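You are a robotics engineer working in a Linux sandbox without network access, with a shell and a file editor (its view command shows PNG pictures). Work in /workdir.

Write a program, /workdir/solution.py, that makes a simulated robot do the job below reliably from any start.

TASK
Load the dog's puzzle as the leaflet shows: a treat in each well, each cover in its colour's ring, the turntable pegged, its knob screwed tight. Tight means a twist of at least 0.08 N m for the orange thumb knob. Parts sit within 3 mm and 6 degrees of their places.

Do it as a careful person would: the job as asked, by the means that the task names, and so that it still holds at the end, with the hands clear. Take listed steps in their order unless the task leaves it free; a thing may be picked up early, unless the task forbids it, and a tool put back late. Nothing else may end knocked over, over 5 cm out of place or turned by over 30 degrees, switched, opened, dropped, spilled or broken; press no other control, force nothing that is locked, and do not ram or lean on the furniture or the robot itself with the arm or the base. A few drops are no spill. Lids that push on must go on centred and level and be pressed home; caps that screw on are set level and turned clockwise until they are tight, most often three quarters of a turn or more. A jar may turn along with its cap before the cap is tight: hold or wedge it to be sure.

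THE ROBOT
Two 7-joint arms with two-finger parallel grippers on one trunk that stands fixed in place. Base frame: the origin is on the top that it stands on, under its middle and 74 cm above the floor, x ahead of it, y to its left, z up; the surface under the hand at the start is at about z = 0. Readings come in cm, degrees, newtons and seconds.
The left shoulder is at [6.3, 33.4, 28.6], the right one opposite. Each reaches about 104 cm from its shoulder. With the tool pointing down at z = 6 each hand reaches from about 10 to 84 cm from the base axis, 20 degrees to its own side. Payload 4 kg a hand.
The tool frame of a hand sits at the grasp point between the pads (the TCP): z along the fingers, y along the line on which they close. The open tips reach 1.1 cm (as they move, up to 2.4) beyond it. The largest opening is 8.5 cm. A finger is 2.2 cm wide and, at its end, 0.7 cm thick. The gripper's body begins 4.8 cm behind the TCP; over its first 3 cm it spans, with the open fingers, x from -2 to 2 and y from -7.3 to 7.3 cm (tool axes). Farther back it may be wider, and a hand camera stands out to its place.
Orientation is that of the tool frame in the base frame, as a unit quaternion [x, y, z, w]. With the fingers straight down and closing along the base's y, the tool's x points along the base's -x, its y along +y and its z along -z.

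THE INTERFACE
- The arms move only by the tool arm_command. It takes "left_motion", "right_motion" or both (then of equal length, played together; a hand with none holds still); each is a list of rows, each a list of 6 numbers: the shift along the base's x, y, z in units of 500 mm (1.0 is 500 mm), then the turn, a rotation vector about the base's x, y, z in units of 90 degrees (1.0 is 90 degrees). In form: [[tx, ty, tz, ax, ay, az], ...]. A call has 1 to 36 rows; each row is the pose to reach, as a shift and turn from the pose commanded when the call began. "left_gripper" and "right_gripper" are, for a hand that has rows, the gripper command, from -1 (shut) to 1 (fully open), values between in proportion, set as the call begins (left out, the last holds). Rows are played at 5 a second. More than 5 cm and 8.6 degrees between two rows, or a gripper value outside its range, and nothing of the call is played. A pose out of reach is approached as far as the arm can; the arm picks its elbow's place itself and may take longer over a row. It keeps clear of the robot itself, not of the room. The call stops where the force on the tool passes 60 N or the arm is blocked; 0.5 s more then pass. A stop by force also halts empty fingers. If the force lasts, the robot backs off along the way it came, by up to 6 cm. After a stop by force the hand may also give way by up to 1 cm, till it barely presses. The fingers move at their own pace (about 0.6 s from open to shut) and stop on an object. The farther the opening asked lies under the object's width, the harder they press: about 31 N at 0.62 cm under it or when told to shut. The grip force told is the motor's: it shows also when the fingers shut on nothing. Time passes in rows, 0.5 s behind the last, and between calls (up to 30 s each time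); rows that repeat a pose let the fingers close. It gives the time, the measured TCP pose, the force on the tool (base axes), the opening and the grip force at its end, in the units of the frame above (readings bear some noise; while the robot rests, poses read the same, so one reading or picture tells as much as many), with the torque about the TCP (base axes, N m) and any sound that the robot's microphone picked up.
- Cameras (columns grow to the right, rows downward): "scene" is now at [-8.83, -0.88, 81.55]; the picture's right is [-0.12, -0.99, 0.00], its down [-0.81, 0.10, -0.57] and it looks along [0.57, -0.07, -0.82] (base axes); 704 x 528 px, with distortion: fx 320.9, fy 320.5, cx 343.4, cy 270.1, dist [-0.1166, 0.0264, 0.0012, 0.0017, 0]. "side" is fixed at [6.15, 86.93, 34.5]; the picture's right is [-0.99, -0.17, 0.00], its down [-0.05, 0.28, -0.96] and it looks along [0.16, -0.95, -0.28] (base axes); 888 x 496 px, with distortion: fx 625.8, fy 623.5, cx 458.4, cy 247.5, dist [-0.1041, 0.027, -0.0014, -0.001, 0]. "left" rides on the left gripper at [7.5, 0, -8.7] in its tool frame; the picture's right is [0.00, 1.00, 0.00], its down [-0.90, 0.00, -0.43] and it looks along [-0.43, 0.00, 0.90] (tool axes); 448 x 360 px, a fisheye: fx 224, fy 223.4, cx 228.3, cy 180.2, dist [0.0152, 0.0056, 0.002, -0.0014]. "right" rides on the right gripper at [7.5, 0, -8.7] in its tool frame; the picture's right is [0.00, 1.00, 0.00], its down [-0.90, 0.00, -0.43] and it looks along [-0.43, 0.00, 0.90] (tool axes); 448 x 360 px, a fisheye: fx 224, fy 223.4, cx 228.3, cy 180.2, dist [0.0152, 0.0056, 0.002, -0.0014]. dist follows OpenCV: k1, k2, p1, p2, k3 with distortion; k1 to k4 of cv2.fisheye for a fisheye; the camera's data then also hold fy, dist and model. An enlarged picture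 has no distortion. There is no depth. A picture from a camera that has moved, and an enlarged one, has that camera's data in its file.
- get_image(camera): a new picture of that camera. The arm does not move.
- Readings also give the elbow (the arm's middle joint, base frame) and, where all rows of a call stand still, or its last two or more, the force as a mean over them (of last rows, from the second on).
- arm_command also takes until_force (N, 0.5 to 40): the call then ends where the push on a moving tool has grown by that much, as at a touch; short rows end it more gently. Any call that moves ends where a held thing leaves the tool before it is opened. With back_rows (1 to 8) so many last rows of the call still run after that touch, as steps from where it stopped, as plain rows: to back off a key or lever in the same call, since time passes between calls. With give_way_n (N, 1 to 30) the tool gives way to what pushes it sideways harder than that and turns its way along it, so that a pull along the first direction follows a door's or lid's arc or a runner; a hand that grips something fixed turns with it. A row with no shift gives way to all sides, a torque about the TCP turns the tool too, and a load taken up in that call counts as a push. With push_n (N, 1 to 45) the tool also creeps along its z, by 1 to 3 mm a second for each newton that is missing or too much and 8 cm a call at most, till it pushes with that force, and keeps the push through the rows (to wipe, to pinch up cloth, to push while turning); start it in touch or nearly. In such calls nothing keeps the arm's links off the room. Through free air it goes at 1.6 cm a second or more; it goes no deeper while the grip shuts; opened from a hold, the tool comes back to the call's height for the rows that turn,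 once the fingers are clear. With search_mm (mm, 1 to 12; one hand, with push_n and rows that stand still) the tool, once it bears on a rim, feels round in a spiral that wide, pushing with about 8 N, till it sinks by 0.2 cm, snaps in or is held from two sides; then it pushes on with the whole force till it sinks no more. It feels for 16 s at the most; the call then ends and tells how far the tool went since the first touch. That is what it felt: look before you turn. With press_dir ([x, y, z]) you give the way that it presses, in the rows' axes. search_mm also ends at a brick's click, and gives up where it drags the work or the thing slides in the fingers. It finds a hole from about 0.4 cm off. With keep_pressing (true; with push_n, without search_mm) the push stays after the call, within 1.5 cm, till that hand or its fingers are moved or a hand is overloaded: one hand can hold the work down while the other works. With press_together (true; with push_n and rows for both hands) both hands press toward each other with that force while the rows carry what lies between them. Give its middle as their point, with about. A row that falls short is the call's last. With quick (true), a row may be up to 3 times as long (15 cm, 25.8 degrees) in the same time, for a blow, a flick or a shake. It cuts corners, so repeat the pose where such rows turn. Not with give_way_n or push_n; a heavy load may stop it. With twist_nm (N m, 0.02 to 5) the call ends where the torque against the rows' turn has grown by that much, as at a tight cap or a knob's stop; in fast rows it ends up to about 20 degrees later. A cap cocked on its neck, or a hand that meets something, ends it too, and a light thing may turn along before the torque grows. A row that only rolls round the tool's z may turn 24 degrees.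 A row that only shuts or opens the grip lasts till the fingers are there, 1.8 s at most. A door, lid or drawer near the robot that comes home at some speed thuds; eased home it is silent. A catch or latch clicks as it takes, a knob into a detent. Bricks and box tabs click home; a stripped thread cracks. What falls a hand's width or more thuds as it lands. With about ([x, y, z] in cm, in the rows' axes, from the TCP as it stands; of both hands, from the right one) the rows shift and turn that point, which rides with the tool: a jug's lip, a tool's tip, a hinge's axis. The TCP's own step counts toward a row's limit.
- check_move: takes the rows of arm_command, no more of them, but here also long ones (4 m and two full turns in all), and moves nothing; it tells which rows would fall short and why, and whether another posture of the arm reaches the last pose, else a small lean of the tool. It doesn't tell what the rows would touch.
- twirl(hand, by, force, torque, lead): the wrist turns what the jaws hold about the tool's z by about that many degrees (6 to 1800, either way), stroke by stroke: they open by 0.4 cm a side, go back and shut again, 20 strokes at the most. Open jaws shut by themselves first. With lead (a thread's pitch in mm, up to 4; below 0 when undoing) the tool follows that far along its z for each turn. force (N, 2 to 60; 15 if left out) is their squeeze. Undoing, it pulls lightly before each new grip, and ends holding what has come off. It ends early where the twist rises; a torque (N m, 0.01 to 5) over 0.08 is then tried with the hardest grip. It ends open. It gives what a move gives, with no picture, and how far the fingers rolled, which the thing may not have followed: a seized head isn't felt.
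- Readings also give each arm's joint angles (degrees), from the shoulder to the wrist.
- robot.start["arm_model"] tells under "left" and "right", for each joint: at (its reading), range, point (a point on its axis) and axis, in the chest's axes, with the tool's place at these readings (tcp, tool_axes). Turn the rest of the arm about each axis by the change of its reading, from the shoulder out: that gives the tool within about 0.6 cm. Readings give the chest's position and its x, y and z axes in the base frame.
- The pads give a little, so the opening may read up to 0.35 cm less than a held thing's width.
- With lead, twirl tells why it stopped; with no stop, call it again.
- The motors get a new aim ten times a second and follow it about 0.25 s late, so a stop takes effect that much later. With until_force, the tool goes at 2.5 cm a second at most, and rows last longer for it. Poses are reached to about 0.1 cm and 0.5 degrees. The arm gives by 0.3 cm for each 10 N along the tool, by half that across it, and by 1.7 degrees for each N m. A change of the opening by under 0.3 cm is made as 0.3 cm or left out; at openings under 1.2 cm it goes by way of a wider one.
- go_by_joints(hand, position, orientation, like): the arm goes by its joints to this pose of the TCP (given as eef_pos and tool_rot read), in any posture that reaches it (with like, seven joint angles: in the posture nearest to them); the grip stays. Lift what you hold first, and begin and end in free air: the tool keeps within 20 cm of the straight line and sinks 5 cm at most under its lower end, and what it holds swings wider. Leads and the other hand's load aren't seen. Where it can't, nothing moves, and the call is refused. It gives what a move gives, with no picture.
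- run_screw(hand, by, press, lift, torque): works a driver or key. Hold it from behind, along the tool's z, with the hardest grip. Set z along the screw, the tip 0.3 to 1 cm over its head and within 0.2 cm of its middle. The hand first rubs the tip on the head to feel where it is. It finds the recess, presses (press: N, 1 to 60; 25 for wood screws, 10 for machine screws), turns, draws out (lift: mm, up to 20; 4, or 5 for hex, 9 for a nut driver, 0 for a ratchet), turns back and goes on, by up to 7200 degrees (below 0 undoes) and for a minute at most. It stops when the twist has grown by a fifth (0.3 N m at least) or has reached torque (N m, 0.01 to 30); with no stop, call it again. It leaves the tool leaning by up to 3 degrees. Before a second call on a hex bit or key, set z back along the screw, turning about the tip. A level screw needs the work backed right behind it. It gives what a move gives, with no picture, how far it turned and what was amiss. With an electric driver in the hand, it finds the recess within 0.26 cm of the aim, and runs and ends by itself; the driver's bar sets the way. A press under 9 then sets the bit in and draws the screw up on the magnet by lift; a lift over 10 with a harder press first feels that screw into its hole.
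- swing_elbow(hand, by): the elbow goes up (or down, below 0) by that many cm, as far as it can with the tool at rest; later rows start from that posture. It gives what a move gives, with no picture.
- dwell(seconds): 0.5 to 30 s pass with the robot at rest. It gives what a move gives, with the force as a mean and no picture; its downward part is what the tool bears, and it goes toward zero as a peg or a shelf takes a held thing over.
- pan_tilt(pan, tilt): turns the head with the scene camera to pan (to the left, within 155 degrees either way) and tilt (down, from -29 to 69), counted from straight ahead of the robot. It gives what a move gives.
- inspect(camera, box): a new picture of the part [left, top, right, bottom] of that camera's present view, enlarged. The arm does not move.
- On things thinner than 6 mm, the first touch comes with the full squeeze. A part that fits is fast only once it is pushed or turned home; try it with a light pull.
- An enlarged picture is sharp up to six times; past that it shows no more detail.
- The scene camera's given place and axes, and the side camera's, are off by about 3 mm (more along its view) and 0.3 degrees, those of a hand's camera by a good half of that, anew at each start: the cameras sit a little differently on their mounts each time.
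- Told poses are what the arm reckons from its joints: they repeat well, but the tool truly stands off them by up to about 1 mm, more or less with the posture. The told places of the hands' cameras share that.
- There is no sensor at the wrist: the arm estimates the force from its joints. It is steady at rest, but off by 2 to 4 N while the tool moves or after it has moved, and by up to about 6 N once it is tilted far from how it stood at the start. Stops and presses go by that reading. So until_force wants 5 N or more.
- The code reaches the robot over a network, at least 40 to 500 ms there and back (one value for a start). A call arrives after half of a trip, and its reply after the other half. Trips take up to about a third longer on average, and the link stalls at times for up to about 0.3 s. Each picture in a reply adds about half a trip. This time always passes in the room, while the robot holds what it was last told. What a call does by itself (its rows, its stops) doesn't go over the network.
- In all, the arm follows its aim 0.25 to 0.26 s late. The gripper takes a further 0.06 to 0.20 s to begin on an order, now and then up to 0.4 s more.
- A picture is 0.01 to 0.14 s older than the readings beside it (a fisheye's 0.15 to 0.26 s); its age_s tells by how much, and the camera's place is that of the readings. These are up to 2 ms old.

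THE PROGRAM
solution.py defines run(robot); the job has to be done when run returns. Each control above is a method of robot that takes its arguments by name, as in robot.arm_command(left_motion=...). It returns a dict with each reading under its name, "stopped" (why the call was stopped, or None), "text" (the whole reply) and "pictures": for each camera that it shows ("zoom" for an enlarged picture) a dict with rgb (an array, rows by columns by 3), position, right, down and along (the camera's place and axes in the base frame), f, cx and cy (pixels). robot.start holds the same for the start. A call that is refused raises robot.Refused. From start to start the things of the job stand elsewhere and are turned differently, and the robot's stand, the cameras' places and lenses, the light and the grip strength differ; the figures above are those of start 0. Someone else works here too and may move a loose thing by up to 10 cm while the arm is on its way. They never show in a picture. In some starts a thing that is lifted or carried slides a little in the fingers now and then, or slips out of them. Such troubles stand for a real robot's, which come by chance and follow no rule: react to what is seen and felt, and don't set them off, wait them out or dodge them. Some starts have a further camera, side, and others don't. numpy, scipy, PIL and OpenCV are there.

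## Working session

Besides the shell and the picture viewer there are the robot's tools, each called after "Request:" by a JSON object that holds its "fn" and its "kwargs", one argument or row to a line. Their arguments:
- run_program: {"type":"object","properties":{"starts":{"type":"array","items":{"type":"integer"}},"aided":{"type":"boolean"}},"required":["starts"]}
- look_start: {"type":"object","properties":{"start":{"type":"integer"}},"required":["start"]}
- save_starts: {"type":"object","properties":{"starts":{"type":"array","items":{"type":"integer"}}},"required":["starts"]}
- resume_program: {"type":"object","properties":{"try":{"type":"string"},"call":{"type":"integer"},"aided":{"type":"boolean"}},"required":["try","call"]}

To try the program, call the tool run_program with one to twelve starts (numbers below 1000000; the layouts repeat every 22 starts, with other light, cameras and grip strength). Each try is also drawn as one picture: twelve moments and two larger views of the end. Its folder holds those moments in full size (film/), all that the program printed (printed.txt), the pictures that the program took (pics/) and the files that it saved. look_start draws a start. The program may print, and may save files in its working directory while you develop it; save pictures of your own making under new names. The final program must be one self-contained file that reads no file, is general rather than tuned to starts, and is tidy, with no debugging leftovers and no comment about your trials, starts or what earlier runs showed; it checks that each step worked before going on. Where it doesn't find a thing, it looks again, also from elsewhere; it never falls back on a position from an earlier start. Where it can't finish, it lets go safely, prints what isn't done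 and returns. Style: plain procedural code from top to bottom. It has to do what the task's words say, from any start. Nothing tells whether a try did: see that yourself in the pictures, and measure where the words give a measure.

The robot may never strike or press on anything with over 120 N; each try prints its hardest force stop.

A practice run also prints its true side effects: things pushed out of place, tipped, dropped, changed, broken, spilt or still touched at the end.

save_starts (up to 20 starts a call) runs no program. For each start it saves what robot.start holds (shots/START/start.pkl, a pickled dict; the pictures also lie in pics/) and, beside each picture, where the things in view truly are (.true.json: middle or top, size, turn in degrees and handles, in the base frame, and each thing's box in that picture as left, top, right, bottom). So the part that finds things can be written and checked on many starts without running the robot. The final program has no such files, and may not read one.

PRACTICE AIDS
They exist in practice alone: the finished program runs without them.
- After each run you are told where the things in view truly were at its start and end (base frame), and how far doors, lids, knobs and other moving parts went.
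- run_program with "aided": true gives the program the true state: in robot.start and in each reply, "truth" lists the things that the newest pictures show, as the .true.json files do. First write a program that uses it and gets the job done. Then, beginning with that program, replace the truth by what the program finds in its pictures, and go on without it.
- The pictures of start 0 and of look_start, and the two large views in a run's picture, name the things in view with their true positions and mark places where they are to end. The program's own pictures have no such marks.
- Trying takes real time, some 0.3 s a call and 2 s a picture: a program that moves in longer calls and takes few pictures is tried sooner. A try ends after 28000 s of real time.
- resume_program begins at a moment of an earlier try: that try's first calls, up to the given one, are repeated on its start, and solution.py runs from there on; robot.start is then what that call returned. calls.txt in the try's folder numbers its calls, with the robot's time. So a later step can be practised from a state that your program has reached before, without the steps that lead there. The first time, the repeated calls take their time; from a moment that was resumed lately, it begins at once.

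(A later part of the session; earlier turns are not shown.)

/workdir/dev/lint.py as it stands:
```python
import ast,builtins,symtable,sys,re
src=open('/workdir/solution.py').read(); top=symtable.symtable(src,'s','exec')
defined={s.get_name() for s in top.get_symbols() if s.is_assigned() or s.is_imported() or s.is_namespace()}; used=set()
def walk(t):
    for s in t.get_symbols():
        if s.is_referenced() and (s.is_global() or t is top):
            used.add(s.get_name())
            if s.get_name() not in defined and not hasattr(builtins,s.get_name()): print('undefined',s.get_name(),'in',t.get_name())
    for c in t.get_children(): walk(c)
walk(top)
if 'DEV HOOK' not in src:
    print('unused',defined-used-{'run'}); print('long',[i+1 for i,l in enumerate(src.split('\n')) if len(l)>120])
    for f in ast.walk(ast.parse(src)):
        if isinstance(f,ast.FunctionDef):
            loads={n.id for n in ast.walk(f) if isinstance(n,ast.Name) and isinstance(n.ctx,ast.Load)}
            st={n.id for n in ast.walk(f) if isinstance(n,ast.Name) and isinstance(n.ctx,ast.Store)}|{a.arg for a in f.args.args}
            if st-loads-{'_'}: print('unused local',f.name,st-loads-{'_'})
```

```bash
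cd /workdir && cat dev/drops.py && cat dev/build.sh && wc -l src/*.py solution.py
```

```text
# ================= DEV: deliberate drops =================
_go0=go; _DROPPED={}; _RNG=[None]; _CUR=[None]
_inst=install
def install(robot,name):
    _CUR[0]=name; return _inst(robot,name)
def go(robot,hand,goal,load=np.zeros((0,4))):
    name=_CUR[0]
    if _RNG[0] is None: _RNG[0]=np.random.default_rng(int(abs(FIXTURES['board'][0,3])*1e4)+SEED)
    if len(load) and _DROPPED.get(name,0)<DROPS.get(name,0) and holds(hand,name):
        _DROPPED[name]=_DROPPED.get(name,0)+1
        a,b=joints_for(hand,np.array([hand_pose(hand),goal])); f=_RNG[0].uniform(0,1)
        mid=poses_for(hand,(a+(b-a)*f)[None])[0]
        _go0(robot,hand,mid,load); _log('!! DROP',name,'at',hand_pose(hand),'f',f)
        d=(goal-mid)[:3,3]*(1,1,0); d=d/max(np.linalg.norm(d),1e-6)*min(np.linalg.norm(d),8)
        rows=[[*(d*k/4/50),0,0,0] for k in range(1,5)]
        noted(robot.arm_command(**{hand+'_motion':rows,hand+'_gripper':float((opening_of(hand)+.6)/4.25-1)}))
        set_opening(robot,hand,0)
        return False
    return _go0(robot,hand,goal,load)
SEED=1
DROPS={'treat':2,'turntable':1,'peg':1,'knob':1,'green cover':1,'yellow cover':1,'red cover':1}
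#!/bin/bash
cd /workdir; cat src/[0-9]_*.py > solution.py; [ "$1" = clean ] || cat dev/hook.py >> solution.py; [ -n "$2" ] && cat $2 >> solution.py; python3 dev/lint.py; python3 -c "import ast;ast.parse(open('/workdir/solution.py').read())"; wc -l solution.py
   130 src/1_shapes.py
   201 src/2_vision.py
   288 src/3_plan.py
    89 src/4_move.py
   319 src/5_find.py
   341 src/6_job.py
  1368 solution.py
  2736 total
```

```bash
cd /workdir && cat src/1_shapes.py src/2_vision.py
```

```text
"""Load the dog's puzzle: treats into the wells, then the turntable, its peg, its knob and the covers.

Lengths are in cm and angles in degrees. A pose is a 4 x 4 matrix. A thing's origin is the middle of
its foot (the board's is the foot of its post, on the top face). A hand's pose has its origin at the
TCP, x toward the hand's camera and z back along the wrist, so a hand that points down is upright.
"""
import cv2
import numpy as np
from scipy.optimize import least_squares, linear_sum_assignment
from scipy.spatial.transform import Rotation


# ---------------------------------------------------------------- poses and shapes

def pose_at(place, yaw=0.0, tilt=0.0):
    """The pose at a place, tilted about its own y and turned about the vertical."""
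    pose = np.eye(4)
    pose[:3, :3] = Rotation.from_euler("ZY", [yaw, tilt], degrees=True).as_matrix()
    pose[:3, 3] = place
    return pose


def nudged(pose, change):
    """The pose shifted by change[:3] and turned about its origin by the rotation vector change[3:]."""
    new = pose.copy()
    new[:3, :3] = Rotation.from_rotvec(change[3:], degrees=True).as_matrix() @ pose[:3, :3]
    new[:3, 3] += change[:3]
    return new


def raised(pose, height):
    new = pose.copy()
    new[..., 2, 3] += height
    return new


def carried(pose, points):
    """Points given in a pose's own axes, in the axes that the pose is given in."""
    return np.asarray(points, float) @ pose[:3, :3].T + pose[:3, 3]


def heading(pose):
    return np.degrees(np.arctan2(-pose[0, 1], pose[1, 1]))


def lean(pose):
    return np.degrees(np.arccos(np.clip(pose[2, 2], -1, 1)))


def sine(angle):
    return np.sin(np.radians(angle))


def wrapped(angle, period=360.0):
    return (angle + period / 2) % period - period / 2


def circle(radius, z=0.0, centre=(0.0, 0.0), count=60):
    angle = np.linspace(0, 2 * np.pi, count, endpoint=False)
    return np.c_[centre[0] + radius * np.cos(angle), centre[1] + radius * np.sin(angle), np.full(count, z)]


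def lathed(*profile):
    return np.vstack([circle(radius, z) for radius, z in profile])


def oblong(x0, x1, y0, y1, corner=0.0, z=0.0):
    return np.vstack([circle(corner, z, (x, y), 24)
                      for x in (x0 + corner, x1 - corner) for y in (y0 + corner, y1 - corner)])


BOARD_TOP = 3.2
BOARD_OUTLINE = (-8.9, 22.7, -8.8, 8.8)
PLAIN_WELLS = [(-4.5, 0.0), (2.25, 3.9)]
RINGS = [(12.3, 4.6), (12.3, -4.6), (18.5, 0.0)]
PEG_HOLE = (0.0, -4.5)
DISC_TOP = 0.67     # of the turntable, over its foot
COVERS = ["green cover", "yellow cover", "red cover"]

# A shape is a list of convex bodies, each with +1 where it has the thing's colour and -1 for a hole in that.
COVER_SHAPE = [(lathed((2.31, 0), (2.35, 0.3), (2.35, 1.8), (2.12, 3.35), (1.97, 3.6), (1.75, 3.7)), 1)]
SHAPES = {
    "board": [(np.vstack([oblong(*BOARD_OUTLINE, 1.2, z) for z in (0, -BOARD_TOP)]), 1),
              (circle(0.745, 0, PEG_HOLE), -1), (lathed((0.4, 2.2), (0.4, 3.25)), -1)]
             + [(circle(1.78, 0, well), -1) for well in PLAIN_WELLS]
             + [(circle(3.1, 0, ring), -1) for ring in RINGS],
    "turntable": [(lathed((7.5, 0), (7.5, 0.6), (7.42, DISC_TOP)), 1), (circle(0.76, 2.05), -1),
                  (circle(0.71, DISC_TOP, PEG_HOLE), -1), (circle(1.6, DISC_TOP, (4.5, 0)), -1),
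                  (circle(0.68, DISC_TOP, (-4.5, -0.58)), -1), (circle(0.68, DISC_TOP, (2.26, 3.35)), -1)],
    "peg": [(lathed((0.5, 0), (0.6, 0.19), (0.6, 2.4)), 1),
            (lathed((1.1, 2.4), (1.1, 4.82), (0.97, 5.05), (0.74, 5.2)), 1)],
    "knob": [(lathed((1.6, 0), (1.6, 1.6), (1.4, 1.78)), 1)],
    "treat": [(np.vstack([oblong(-half, half, -half, half, half - 0.55, z)
                          for half, z in ((0.7, 0.02), (0.85, 0.25), (0.85, 1.45), (0.7, 1.68))]), 1)],
    "leaflet": [(np.array([[0, -21, 0], [0, 21, 0], [14.7, 21, 26.5], [14.7, -21, 26.5]]), 1)],
    **dict.fromkeys(COVERS, COVER_SHAPE),
}
ROUGHNESS = {"knob": 0.035, "treat": 0.02, "leaflet": 0.08}

# Hue from, hue to, saturation from, saturation to, least brightness; after balancing on the table's wood.
COLOURS = {
    "wood": (21.5, 33, 0.27, 0.56, 0.12), "brown": (8, 20.5, 0.34, 1, 0.08), "red": (-20, 10, 0.38, 1, 0.12),
    "orange": (14, 34, 0.57, 1, 0.2), "yellow": (37, 70, 0.33, 1, 0.2), "green": (80, 150, 0.22, 1, 0.12),
    "teal": (160, 215, 0.24, 1, 0.22), "purple": (245, 325, 0.18, 1, 0.1), "pale": (-180, 360, 0, 0.26, 0.42),
}
WOOD = np.array([1.0, 0.762, 0.58])

# Colour, width and height of each thing.
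THINGS = {
    "board": ("teal", 17.6, 0.0), "leaflet": ("pale", 42.0, 26.5), "stand": ("teal", 4.8, 3.0),
    "turntable": ("pale", 15.0, 2.05), "peg": ("purple", 2.2, 5.2), "knob": ("orange", 3.2, 1.8),
    "treat": ("brown", 1.7, 1.7), **{cover: (cover.split()[0], 4.7, 3.7) for cover in COVERS},
}

# How far up its axis a part is gripped, and how wide it is there.
BITES = {"treat": (1.55, 1.7), "turntable": (1.55, 3.8), "peg": (3.8, 2.2), "knob": (1.5, 3.2),
         **dict.fromkeys(COVERS, (1.8, 4.7))}

# The height of a part's foot over the board's top where it may first touch, and where it is to be let go.
HEIGHTS = {"treat": (-2.2, -2.2), "turntable": (3.25, 0.0), "peg": (DISC_TOP, -1.7), "knob": (3.25, 3.0),
           **dict.fromkeys(COVERS, (0.0, -0.7))}

READINGS = {}   # the robot's latest readings
GAINS = {}      # camera: colour gains
MOUNTS = {}     # hand: its camera's pose in its axes
FIXTURES = {}   # the poses of the board, the leaflet and the corner of the walls; the table's size and bare spots
LOOSE = {}      # name: poses of the things that lie about
SEATS = {}      # name: the places on the board that are still to be filled
PLACED = []     # (name, pose on the board) of the parts that are in place
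TRIED = []      # (hand, pose) of the grips tried on the part in turn


# ---------------------------------------------------------------- pictures

def project(picture, points):
    """The pixels of points; far outside the picture for points that are not before the camera."""
    camera = picture["pose"]
    x, y, z = np.moveaxis((points - camera[:3, 3]) @ camera[:3, :3], -1, 0)
    k = picture.get("dist")
    if picture.get("model") == "fisheye":
        radius = np.hypot(x, y) + 1e-9
        angle = np.arctan2(radius, z)
        scale = angle * np.polyval([k[3], k[2], k[1], k[0], 1], angle ** 2) / radius
        u, v, hidden = x * scale, y * scale, angle > 1.08
    else:
        u, v = x / np.maximum(z, 0.1), y / np.maximum(z, 0.1)
        square = u * u + v * v
        hidden = square > 3
        if k is not None:
            scale = np.polyval([k[4], k[1], k[0], 1], square)
            u, v = (u * scale + 2 * k[2] * u * v + k[3] * (square + 2 * u * u),
                    v * scale + 2 * k[3] * u * v + k[2] * (square + 2 * v * v))
    pixels = np.stack([picture["cx"] + picture["f"] * u,
                       picture["cy"] + picture.get("fy", picture["f"]) * v], -1)
    return np.where(hidden[..., None], -1e4, pixels)


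def sampled(image, pixels, outside=0.0):
    return cv2.remap(image, pixels.astype(np.float32), None, cv2.INTER_LINEAR, borderValue=outside)


def told_pose(raw):
    pose = np.eye(4)
    pose[:3] = np.c_[raw["right"], raw["down"], raw["along"], raw["position"]]
    return pose


def prepared(raw, gain=(1.0, 1.0, 1.0), fix=np.eye(4)):
    """A picture with its colours balanced and with its camera's pose, which is the told one moved by fix."""
    smooth = cv2.GaussianBlur((raw["rgb"] * np.array(gain) / 255).astype(np.float32), (0, 0), 0.8)
    return {**raw, "pose": fix @ told_pose(raw), "gain": gain, "fix": fix, "smooth": smooth,
            "hsv": cv2.cvtColor(smooth, cv2.COLOR_RGB2HSV)}


def mask(picture, colour):
    low, high, least, most, bright = COLOURS[colour]
    hue, saturation, value = np.moveaxis(picture["hsv"], -1, 0)
    return (((hue - low) % 360 <= high - low) & (saturation >= least) & (saturation <= most)
            & (value >= bright)).astype(np.float32)


def grid(centre, half, step, z):
    """A level square of points; columns run along x and rows along y."""
    ticks = np.arange(-half, half + step / 2, step)
    x, y = np.meshgrid(centre[0] + ticks, centre[1] + ticks)
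    return np.dstack([x, y, np.full_like(x, z)])


def colour_map(view, colour, points):
    """Which points of a grid have a colour (NaN where unseen). A view is a list of pictures from one place."""
    result = np.full(points.shape[:2], np.nan, np.float32)
    for picture in view:
        part = sampled(mask(picture, colour), project(picture, points), np.nan)
        result = np.where(np.isnan(part), result, part)
    return result


def colour_gain(raw):
    """The gains that take a camera's colour cast off the wooden table."""
    picture = prepared(raw)
    pixels = project(picture, grid((30, 0), 30, 0.5, 0))
    hue, saturation, value = np.moveaxis(sampled(picture["hsv"], pixels), -1, 0)
    wooden = (hue > 16) & (hue < 38) & (saturation > 0.22) & (saturation < 0.64) & (value > 0.15)
    if wooden.sum() < 200:
        return np.ones(3)
    wood = sampled(picture["smooth"], pixels)[wooden]
    return WOOD / np.median(wood / wood[:, :1], axis=0)


def disc(width, step):
    size = int(width / step) // 2 * 2 + 1
    return cv2.getStructuringElement(cv2.MORPH_ELLIPSE, (size, size))


def patches(view, colour, points, thinnest):
    """The patches of a colour on a grid, as (middle, area, grid points)."""
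    step = points[0, 1, 0] - points[0, 0, 0]
    found = (colour_map(view, colour, points) > 0.5).astype(np.uint8)
    count, labels = cv2.connectedComponents(cv2.morphologyEx(found, cv2.MORPH_OPEN, disc(thinnest, step)))
    groups = [points[labels == label] for label in range(1, count)]
    return [(group.mean(0), len(group) * step ** 2, group) for group in groups]


def match(view, layers, points, yaws):
    """The level pose at which a pattern agrees best with a view, and how well (1 at the most).

    Each layer names colours, and lists convex outlines with the weight that these colours have there.
    """
    step = points[0, 1, 0] - points[0, 0, 0]
    half = int(max(np.hypot(*outline[:, :2].T).max() for _, areas in layers for outline, _ in areas) / step) + 1
    maps = [np.pad(np.nan_to_num(sum(colour_map(view, colour, points) for colour in colours)), half)
            for colours, _ in layers]
    best = (-np.inf, None)
    for yaw in yaws:
        score, full = 0.0, 0.0
        for found, (_, areas) in zip(maps, layers):
            pattern = np.zeros((2 * half + 1, 2 * half + 1), np.float32)
            for outline, weight in areas:
                corners = (carried(pose_at((0, 0, 0), yaw), outline)[:, :2] / step + half) * 16
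                cv2.fillConvexPoly(pattern, cv2.convexHull(corners.astype(np.int32)), weight, shift=4)
            score = score + cv2.matchTemplate(found, pattern, cv2.TM_CCORR)
            full += pattern.clip(0).sum()
        if score.max() / full > best[0]:
            best = (score.max() / full, pose_at(points.reshape(-1, 3)[score.argmax()], yaw))
    return best


def outline_points(shape, eye):
    """Points along a shape's edges as seen from eye: the points, steps along the edges, and their sides."""
    flats = [((body - eye)[:, :2] / np.maximum(eye[2] - body[:, 2:], 0.5)).astype(np.float32) for body, _ in shape]
    hulls = [cv2.convexHull(flat, returnPoints=False)[:, 0] for flat in flats]
    points, steps, sides = [], [], []
    for index, ((body, side), hull) in enumerate(zip(shape, hulls)):
        loop = body[np.r_[hull, hull[0]]]
        run = np.r_[0, np.cumsum(np.linalg.norm(np.diff(loop, axis=0), axis=1))]
        marks = np.linspace(0, run[-1], int(40 + 2 * run[-1]), endpoint=False)
        here, ahead, behind = (np.stack([np.interp(marks + shift, run, loop[:, axis], period=run[-1])
                                         for axis in range(3)], 1) for shift in (0, 0.05, -0.05))
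        free = np.ones(len(here), bool)
        for other, (_, other_side) in enumerate(shape):
            if other != index and side > 0 and other_side > 0:
                flat = (here - eye)[:, :2] / np.maximum(eye[2] - here[:, 2:], 0.5)
                free &= [cv2.pointPolygonTest(flats[other][hulls[other]], tuple(point), False) < 0 for point in flat]
        points.append(here[free])
        steps.append((ahead - behind)[free])
        sides.append(np.full(free.sum(), side))
    return np.vstack(points), np.vstack(steps), np.concatenate(sides)


def find_edges(picture, name, pose, reach):
    """Look across a thing's outline for the picture's edges, within reach (cm) of where the pose puts them.

    With a long reach only edges of its colour count. Gives the outline's points in the thing's own axes,
    the edges' pixels, their normals, their uncertainty in pixels, and the number of points in view.
    """
    eye = picture["pose"][:3, 3]
    points, steps, sides = outline_points([(carried(pose, body), side) for body, side in SHAPES[name]], eye)
    pixels = project(picture, points)
    normals = (project(picture, points + 0.1 * steps) - pixels) @ [[0, 1], [-1, 0]] * sides[:, None]
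    length = np.linalg.norm(normals, axis=1)
    inside = ((pixels > 4) & (pixels < np.array(picture["rgb"].shape[1::-1]) - 5)).all(1) & (length > 0)
    points, pixels, normals = points[inside], pixels[inside], normals[inside] / length[inside, None]
    if not len(points):
        return points, pixels, normals, np.zeros(0), 0
    scale = picture["f"] / np.linalg.norm(points - eye, axis=1)
    span = int(max(2 * reach * np.median(scale), 5))
    lines = pixels[:, None] + normals[:, None] * np.arange(-span - 4, span + 5)[:, None] / 2
    colours = sampled(picture["smooth"], lines, (np.nan,) * 3)
    strength = np.nan_to_num(np.linalg.norm(colours[:, 6:-2] - colours[:, 2:-6], axis=2))
    if reach > 0.2:
        own = sampled(mask(picture, THINGS[name][0]), lines)
        nearness = 1 - 0.5 * np.linspace(-1, 1, 2 * span + 1) ** 2
        strength = np.sqrt(strength) * own[:, :-8] * (1 - own[:, 8:]) * nearness
    peak = strength.argmax(1).clip(1, 2 * span - 1)
    before, at, after = (strength[np.arange(len(peak)), peak + shift] for shift in (-1, 0, 1))
    offset = (peak - span + (after - before) / (2 * (2 * at - before - after) + 1e-9)) / 2
    good = (at >= before) & (at >= after) & (at > 0.03)
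    return (carried(np.linalg.inv(pose), points[good]), (pixels + normals * offset[:, None])[good], normals[good],
            (0.3 + ROUGHNESS.get(name, 0.012) * scale)[good], len(points))


def fit(pictures, name, pose, spread, reach, mount_spread=np.zeros(6)):
    """Move a thing's pose till its outline lies on the pictures' edges, which lie within reach (cm).

    The spreads tell how far the shift and turn of the thing, and of the camera on its mount, may be
    off (0 holds one fixed). Gives the pose, the share of the outline that found an edge, and the camera's move.
    """
    spread = np.r_[spread, mount_spread]
    free = spread > 0
    change = np.zeros(12)

    def remounted():
        mount = nudged(np.eye(4), change[6:])
        return [{**picture, "pose": picture["pose"] @ mount} for picture in pictures]

    def misses():
        moved = nudged(pose, change[:6])
        return np.concatenate([((project(picture, carried(moved, points)) - pixels) * normals).sum(1) / noise
                               for picture, (points, pixels, normals, noise, _) in zip(remounted(), edges)])

    def residuals(scaled):
        change[free] = scaled * spread[free]
        miss = misses()
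        return np.r_[np.sign(miss) * slack * np.sqrt(np.log1p((miss / slack) ** 2)), 3 * scaled]

    for reach in (reach, reach / 2, min(reach / 2, 0.25), 0.12, 0.06):
        edges = [find_edges(picture, name, nudged(pose, change[:6]), reach) for picture in remounted()]
        slack = 1 + 12 * reach
        change[free] = least_squares(residuals, change[free] / spread[free], max_nfev=15).x * spread[free]
    share = (np.abs(misses()) < 2.5).sum() / max(sum(edge[4] for edge in edges), 50)
    return nudged(pose, change[:6]), share, nudged(np.eye(4), change[6:])
```

```bash
cd /workdir && cat src/3_plan.py src/4_move.py
```

```text
# ---------------------------------------------------------------- reach and room

SIDES = {"left": 1, "right": -1}
SHOULDER = np.array([6.0, 33.0, 28.58])
UPPER_ARM, FOREARM, WRIST = 42.1, 31.45, 30.95
TOOL = np.diag([1.0, -1.0, -1.0])   # the robot's tool axes in a hand's axes
CAMERA = np.array([7.5, 0, 8.7])    # about where a hand's camera sits, in the hand's axes
CARRY_HEIGHT = 9.5                  # of a carried part's foot: above all that stands on the board


def hand_pose(hand):
    pose = pose_at(READINGS[hand + "_eef_pos"])
    pose[:3, :3] = Rotation.from_quat(READINGS[hand + "_tool_rot"]).as_matrix() @ TOOL
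    return pose


def parking_pose(hand):
    return pose_at((32, 32 * SIDES[hand], 62), 0, -30)


def joints_for(hand, poses):
    """The joint angles that reach each of the poses with the elbow straight up."""
    side = SIDES[hand]
    wrist = poses[:, :3, 3] + WRIST * poses[:, :3, 2] - SHOULDER * (1, side, 1)
    span = np.linalg.norm(wrist, axis=1)
    swing = np.arctan2(wrist[:, 1], wrist[:, 0])
    bend = np.arccos(np.clip((span ** 2 - UPPER_ARM ** 2 - FOREARM ** 2) / (2 * UPPER_ARM * FOREARM), -1, 1))
    dip = np.arccos(wrist[:, 2] / span) - np.arctan2(FOREARM * np.sin(bend), UPPER_ARM + FOREARM * np.cos(bend))
    forearm = Rotation.from_euler("ZY", np.c_[swing, dip + bend])
    twist, nod, roll = (forearm.inv() * Rotation.from_matrix(poses[:, :3, :3] @ TOOL)).as_euler("ZYZ").T
    return wrapped(np.degrees(np.c_[-side * swing, dip, 0 * dip, bend, side * twist, nod, side * roll + np.pi]))


def poses_for(hand, joints):
    """The hand's poses for rows of joint angles with the elbow straight up."""
    side = SIDES[hand]
    swing, dip, _, bend, twist, nod, roll = np.radians(joints).T
    upper = Rotation.from_euler("ZY", np.c_[-side * swing, dip])
    forearm = Rotation.from_euler("ZY", np.c_[-side * swing, dip + bend])
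    tool = forearm * Rotation.from_euler("ZYZ", np.c_[side * twist, nod, side * roll + np.pi])
    poses = np.tile(np.eye(4), (len(joints), 1, 1))
    poses[:, :3, :3] = tool.as_matrix() @ TOOL
    poses[:, :3, 3] = (SHOULDER * (1, side, 1) + upper.apply((0, 0, UPPER_ARM)) + forearm.apply((0, 0, FOREARM))
                       + tool.apply((0, 0, WRIST)))
    return poses


def finger_length(opening):
    return 2.4 - 1.3 * (opening / 8.5) ** 3


def hand_balls(opening):
    """Balls (x, y, z, radius) that fill the fingers, the gripper, its camera and the wrist."""
    half, tip = opening / 2, -finger_length(opening)
    balls = [(x, half + 0.35, tip + 0.35, 0.35) for x in (-0.75, 0.75)]
    balls += [(x, half + 0.7, tip + 1.2, 0.65) for x in (-0.45, 0.45)]
    balls += [(0, half + 0.7, tip + 3, 1.2), (0, half + 1.3, tip + 5, 1.7), (0, half / 2 + 3.6, 4.8, 2.0),
              (0, 4.2, 7.2, 2.4), (7.2, 1.0, 10.2, 2.6), (-3.8, 1.2, 11.0, 2.8), (4.2, 4.2, 15.5, 3.0)]
    balls += [(x, -y, z, radius) for x, y, z, radius in balls]
    return np.array(balls + [(0, 0, z, 4.8) for z in (10.5, 15, 20, 25, 31)])


def middle(name, pose):
    return carried(pose, (0, 0, THINGS[name][2] / 2))


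def lying_pose(name, place, yaw):
    """The pose of a part on its side, with its middle over a place on what it rests on."""
    _, width, height = THINGS[name]
    return pose_at(np.add(place, (0, 0, width / 2)), yaw, 90) @ pose_at((0, 0, -height / 2))


def upturned(name, pose):
    return pose @ pose_at((0, 0, THINGS[name][2]), 0, 180)


def surface(name, pose):
    return np.vstack([carried(pose, body) for body, side in SHAPES[name] if side > 0])


def seat_pose(name, where):
    return FIXTURES["board"] @ pose_at((*where, HEIGHTS[name][1]))


def on_board(point):
    x0, x1, y0, y1 = BOARD_OUTLINE
    x, y, _ = carried(np.linalg.inv(FIXTURES["board"]), point)
    return x0 < x < x1 and y0 < y < y1


def pillars(besides):
    """Upright cylinders (x, y, radius, top) round the robot's columns and the parts, but for the part at besides."""
    board = FIXTURES["board"]
    result = [(6, 33, 6.5, 70), (6, -33, 6.5, 70), (0, 0, 7.5, 17), (-2, 0, 5, 90), (*board[:2, 3], 0.7, 6.5)]
    things = [(name, pose) for name in LOOSE for pose in LOOSE[name] if pose is not besides]
    for name, pose in things + [(name, board @ pose) for name, pose in PLACED]:
        _, width, height = THINGS[name]
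        x, y, z = middle(name, pose)
        if name == "turntable":
            result += [(x, y, width / 2, pose[2, 3] + DISC_TOP), (x, y, 1.9, z + height / 2)]
        elif 45 < lean(pose) < 135:
            result.append((x, y, np.hypot(width, height) / 2, z + width / 2))
        else:
            result.append((x, y, width * (0.7 if name == "treat" else 0.5), z + height / 2))
    return result


def beyond(*gaps):
    """The distance to a body from the distances to its faces, which stand square to each other."""
    return np.sqrt(sum(np.maximum(gap, 0) ** 2 for gap in gaps)) + np.minimum(np.max(gaps, axis=0), 0)


def leaflet_gap(points):
    if "leaflet" not in FIXTURES:
        return np.full(points.shape[:-1], np.inf)
    x, y, z = np.moveaxis(carried(np.linalg.inv(FIXTURES["leaflet"]), points), -1, 0)
    return beyond(np.max([0.485 * z - 0.875 * x, z - 26.5, x - 19.5], axis=0), np.abs(y) - 21)


def room_at(points, besides=None):
    """How far points are from the walls, the leaflet, the board, the robot's columns and the parts."""
    x0, x1, y0, y1 = BOARD_OUTLINE
    x, y, z = np.moveaxis(carried(np.linalg.inv(FIXTURES["board"]), points), -1, 0)
    room = np.minimum(beyond(np.maximum(x0 - x, x - x1), np.maximum(y0 - y, y - y1), z), leaflet_gap(points))
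    x, y, z = np.moveaxis(carried(np.linalg.inv(FIXTURES["corner"]), points), -1, 0)
    room = np.minimum(room, np.minimum(-x, y))
    for x, y, radius, top in pillars(besides):
        aside = np.hypot(points[..., 0] - x, points[..., 1] - y) - radius
        room = np.minimum(room, beyond(aside, points[..., 2] - top))
    return room


def crowding(poses, balls, besides=None):
    """A cost for each pose that grows as the balls come near to things; infinite where they would touch."""
    points = np.einsum("nij,bj->nbi", poses[:, :3, :3], balls[:, :3]) + poses[:, None, :3, 3]
    ease = (np.minimum(room_at(points, besides), points[..., 2]) - balls[:, 3]) / (0.15 + 0.7 * balls[:, 3])
    return np.where(ease.min(1) > 0.2, (np.maximum(1.3 - ease, 0) ** 2).sum(1), np.inf)


def strain(hand, poses):
    """A cost for each pose that grows toward the joints' limits; infinite where they are too near."""
    low, high = np.array([[-130, -50, -9, 15, -100, 8, -163], [130, 100, 9, 143, 100, 113, 163]])
    joints = joints_for(hand, poses)
    spare = np.minimum(joints - low, high - joints)
    cost = (np.maximum(1 - spare / (20, 10, 1, 10, 40, 10, 60), 0) ** 2).sum(1)
    return np.where(spare.min(1) > 0, 2 * cost, np.inf)


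def effort(hand, poses, opening, lift, besides=None):
    """The cost of going straight down by lift to each of the poses."""
    cost = strain(hand, poses) + strain(hand, raised(poses, lift)) + np.arccos(poses[:, 2, 2].clip(-1, 1)) * 4
    able = np.isfinite(cost)
    for height in (0, lift / 2, lift):
        cost[able] += crowding(raised(poses[able], height), hand_balls(opening), besides)
    return cost


def grip_poses(name, pose):
    """The hand poses in which a part can be gripped: across its axis, and not too far from upright."""
    bite = BITES[name][0]
    if lean(pose) > 135:
        pose, bite = upturned(name, pose), max(THINGS[name][2] - bite, 1.4)
    grips = np.array([pose @ pose_at((0, 0, bite + 0.7 * abs(sine(tilt))), yaw, tilt) @ pose_at((0, 0, 1.6))
                      for yaw in range(0, 360, 90 if name == "treat" else 15) for tilt in range(-88, 89, 8)])
    grips = grips[grips[:, 2, 2] > 0.6]
    return raised(grips, 0.7 * sine(lean(pose)) * np.abs(grips[:, 2, 0]))


def viewing_poses(name, places):
    """Where the hand looks at the board before it sets a part down; the turntable must not hide it."""
    back = places[:, :3, 0] * (1, 1, 0)
    views = places.copy()
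    views[:, :3, 3] -= back / np.linalg.norm(back, axis=1, keepdims=True) * (9 if name == "turntable" else 0)
    return views


def placings(hand, name, held, goal, besides=None):
    """For each pose of a part in the hand: the hand poses that bring it to the goal, and their costs."""
    seated = on_board(goal[:3, 3])
    spins = range(0, 360, {"turntable": 360, "treat": 90}.get(name, 15) if seated else 15)
    goals = np.array([goal @ pose_at((0, 0, 0), spin) for spin in spins])
    places = (goals[None] @ np.linalg.inv(held)[:, None]).reshape(-1, 4, 4)
    lift = CARRY_HEIGHT - goal[2, 3]
    if name == "treat":
        places[:, 2, 3] = np.maximum(places[:, 2, 3], BOARD_TOP * seated + 0.25 + finger_drop(places))
    cost = effort(hand, places, BITES[name][1] + 0.8, lift, besides)
    if name == "turntable" and seated:
        cost += effort(hand, raised(viewing_poses(name, places), lift), BITES[name][1], 0, besides) / 3
    if name == "knob" and seated:
        roll = joints_for(hand, places)[:, 6] * SIDES[hand]
        cost += np.where(places[:, 2, 2] > 0.998, ((roll + 100) / 40) ** 2, np.inf)
    return places.reshape(len(held), -1, 4, 4), cost.reshape(len(held), -1)


def finger_drop(poses):
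    """How far the shut fingers reach below the TCP."""
    return 2.4 * poses[..., 2, 2] + 1.1 * np.abs(poses[..., 2, 0])


def detour(hand, poses):
    """A small cost for calling on a parked hand, and for rolling its wrist to each of the poses."""
    return 0.5 * is_parked(hand) + np.abs(joints_for(hand, poses)[:, 6] - READINGS[hand + "_joint angles"][6]) / 200


def easiest(poses, opening, lift, besides=None):
    """The hand and the pose, out of several, that are easiest to go down to; two Nones if none is in reach."""
    costs = {hand: effort(hand, poses, opening, lift, besides) + detour(hand, poses) for hand in SIDES}
    hand = min(costs, key=lambda hand: costs[hand].min())
    return (hand, poses[costs[hand].argmin()]) if np.isfinite(costs[hand].min()) else (None, None)


def plan_move(name, pose, goal):
    """The cheapest way to take a part to a goal, unlike the grips tried before: (cost, hand, grip)."""
    best = (np.inf, None, None)
    grips = grip_poses(name, pose)
    for hand in SIDES:
        cost = effort(hand, grips, BITES[name][1] + 1.6, CARRY_HEIGHT - pose[2, 3], pose)
        cost += 4 * sum(np.abs(grips - grip).max(axis=(1, 2)) < 0.8 for other, grip in TRIED if other == hand)
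        able = np.argsort(cost)[:min(np.isfinite(cost).sum(), 120)]
        if len(able):
            places, further = placings(hand, name, np.linalg.inv(grips[able]) @ pose, goal, pose)
            rolls = joints_for(hand, places.reshape(-1, 4, 4))[:, 6].reshape(further.shape)
            further += np.abs(rolls - joints_for(hand, grips[able])[:, 6:]) / 200
            total = cost[able] + further.min(1) + detour(hand, grips[able])
            if total.min() < best[0]:
                best = (total.min(), hand, grips[able[total.argmin()]])
    return best


def is_parked(hand):
    return np.linalg.norm(hand_pose(hand)[:3, 3] - parking_pose(hand)[:3, 3]) < 3


def free_spots(name, pose):
    """Poses in which to set a part down on bare table that both hands reach; on its side if it is upside down."""
    points, bare = FIXTURES["bare"]
    room = np.minimum(bare, room_at(points + (0, 0, 1), pose)) - THINGS[name][1] / 2
    ease = np.where(room > 1, np.minimum(room, 7) - np.hypot(points[:, 0] - 34, points[:, 1]) / 5, -np.inf)
    chosen = []
    while len(chosen) < 4 and np.isfinite(ease.max()):
        chosen.append(points[ease.argmax()])
        ease[np.linalg.norm(points - chosen[-1], axis=1) < 10] = -np.inf
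    if lean(pose) > 135:
        return [lying_pose(name, point, yaw) for point in chosen for yaw in range(0, 360, 90)]
    return [pose_at(point) for point in chosen]


def plan_step(name, pose, goal):
    """The next move for a part: (hand, grip, spot). The spot is None if it can go straight to its goal."""
    cost, hand, grip = plan_move(name, pose, goal)
    best = (cost, hand, grip, None)
    if cost > 25:
        for spot in free_spots(name, pose):
            cost, hand, grip = plan_move(name, pose, spot)
            if 15 + cost < best[0]:
                cost += 15 + min(plan_move(name, spot, goal)[0], 30)
                best = min(best, (cost, hand, grip, spot), key=lambda option: option[0])
    return best[1:]


def plan_drag(name, pose):
    """How to draw a part that the fingers can't get round toward free room: (hand, pose on its top, shift)."""
    points = surface(name, pose)
    top = points[points[:, 2] > points[:, 2].max() - 0.05].mean(0)
    shifts = circle(2.5, count=24)
    shift = shifts[room_at(middle(name, pose) + shifts, pose).argmax()]
    toward = np.degrees(np.arctan2(shift[1], shift[0]))
    touches = np.array([pose_at(top + shift / 8, toward, tilt) @ pose_at((0, 0, finger_length(0)), yaw)
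                        for tilt in (0, 10, 20, 30) for yaw in range(0, 360, 15)])
    return *easiest(touches, 0, CARRY_HEIGHT - pose[2, 3], pose), shift


def plan_way(hand, goal, balls):
    """Poses to pass by the joints on the way to a goal, as low as is clear of everything. None if none is."""
    ends = joints_for(hand, np.array([hand_pose(hand), goal]))
    best = (np.inf, None)
    for rise, out in ((0, 0), (6, 0), (12, 0), (20, 0), (30, 0), (6, 12), (15, 12), (30, 12)):
        above = ends + np.array([-out, -rise, 0, 0, 0, rise, 0]) * (ends[:, 1:2] > 0)
        joints = np.vstack([np.linspace(a, b, 30) for a, b in ((ends[0], above[0]), above, (above[1], ends[1]))])
        poses = poses_for(hand, joints)
        points = np.einsum("nij,bj->nbi", poses[:, :3, :3], balls[:, :3]) + poses[:, None, :3, 3]
        room = (room_at(points) - balls[:, 3]).min(1)
        lack = max(min(2.0, room[0] - 0.3, room[-1] - 0.3) - room.min(), 0) + (rise + out) / 100
        if lack < best[0] and room.min() > min(room[0], room[-1], 0.6) - 0.4:
            best = (lack, (list(poses_for(hand, above)) if rise else []) + [goal])
    return best[1]


# ---------------------------------------------------------------- moving

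def noted(reply):
    """Keep a call's readings. Gives the reason for which it was stopped, if it was."""
    READINGS.update(reply)
    return reply["stopped"]


def opening_of(hand):
    return READINGS[hand + "_gripper_width"]


def glide(robot, hand, goal, step=3.0, **options):
    """Move a hand to a pose along a straight line, by step cm a row."""
    now = hand_pose(hand)
    shift = goal[:3, 3] - now[:3, 3]
    turn = Rotation.from_matrix(goal[:3, :3] @ now[:3, :3].T).as_rotvec(degrees=True)
    count = int(np.clip(np.ceil(max(np.linalg.norm(shift) / step, np.linalg.norm(turn) / 6)), 1, 36))
    rows = np.outer(np.arange(1, count + 1) / count, np.r_[shift / 50, turn / 90])
    return noted(robot.arm_command(**{hand + "_motion": rows.tolist()}, **options))


def settle(robot, hand, goal, point):
    """Correct the hand till a point that rides with it is where the goal pose puts it."""
    for _ in range(5):
        miss = carried(goal, point) - carried(hand_pose(hand), point)
        if np.hypot(*miss[:2]) < 0.035 and abs(miss[2]) < 0.1:
            return
        glide(robot, hand, goal, 1.0)


def set_opening(robot, hand, width):
    rows = {hand + "_motion": [[0.0] * 6] * 2, hand + "_gripper": float(np.clip(width / 4.25 - 1, -1, 1))}
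    noted(robot.arm_command(**rows))


def rise(robot, hand, height):
    """Go straight up till the TCP is at this height at least."""
    now = hand_pose(hand)
    if now[2, 3] < height - 0.3:
        glide(robot, hand, raised(now, height - now[2, 3]), 1.5)


def swing(robot, hand, goal):
    """Go to a pose by the joints, with the elbow up. Tells whether the hand got there."""
    quaternion = Rotation.from_matrix(goal[:3, :3] @ TOOL).as_quat()
    try:
        return not noted(robot.go_by_joints(hand=hand, position=goal[:3, 3].tolist(), orientation=quaternion.tolist(),
                                            like=joints_for(hand, goal[None])[0].tolist()))
    except robot.Refused:
        return False


def go(robot, hand, goal, load=np.zeros((0, 4))):
    """Take a hand, and the balls that fill its load, through free air to a pose. Tells whether it got there."""
    way = plan_way(hand, goal, np.vstack([hand_balls(opening_of(hand)), load]))
    for stop in way or []:
        start, end = joints_for(hand, np.array([hand_pose(hand), stop]))
        for pose in poses_for(hand, np.linspace(start, end, 2 + int(abs(end[0] - start[0]) / 55))[1:]):
            if not swing(robot, hand, pose):
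                return False
    return way is not None


def park(robot, hand):
    """Bring a hand to its parking pose, high beside the table. Tells whether it is there."""
    for height in (CARRY_HEIGHT + 3, 25, 36):
        if not is_parked(hand):
            rise(robot, hand, height)
            go(robot, hand, parking_pose(hand))
    return is_parked(hand)


def travel(robot, hand, goal, load=np.zeros((0, 4))):
    """Park the other hand and take this one to a pose. Tells whether it got there."""
    if not all(park(robot, other) for other in SIDES if other != hand):
        return False
    return np.abs(hand_pose(hand) - goal)[:3].max() < 0.1 or go(robot, hand, goal, load)


def park_at_first(robot):
    """Bring both arms to their parking poses from wherever they start, above all that may be on the table."""
    for hand in SIDES:
        rise(robot, hand, 38)
    for hand in 2 * sorted(SIDES, key=lambda hand: -SIDES[hand] * hand_pose(hand)[1, 3]):
        if not is_parked(hand):
            swing(robot, hand, parking_pose(hand))
```

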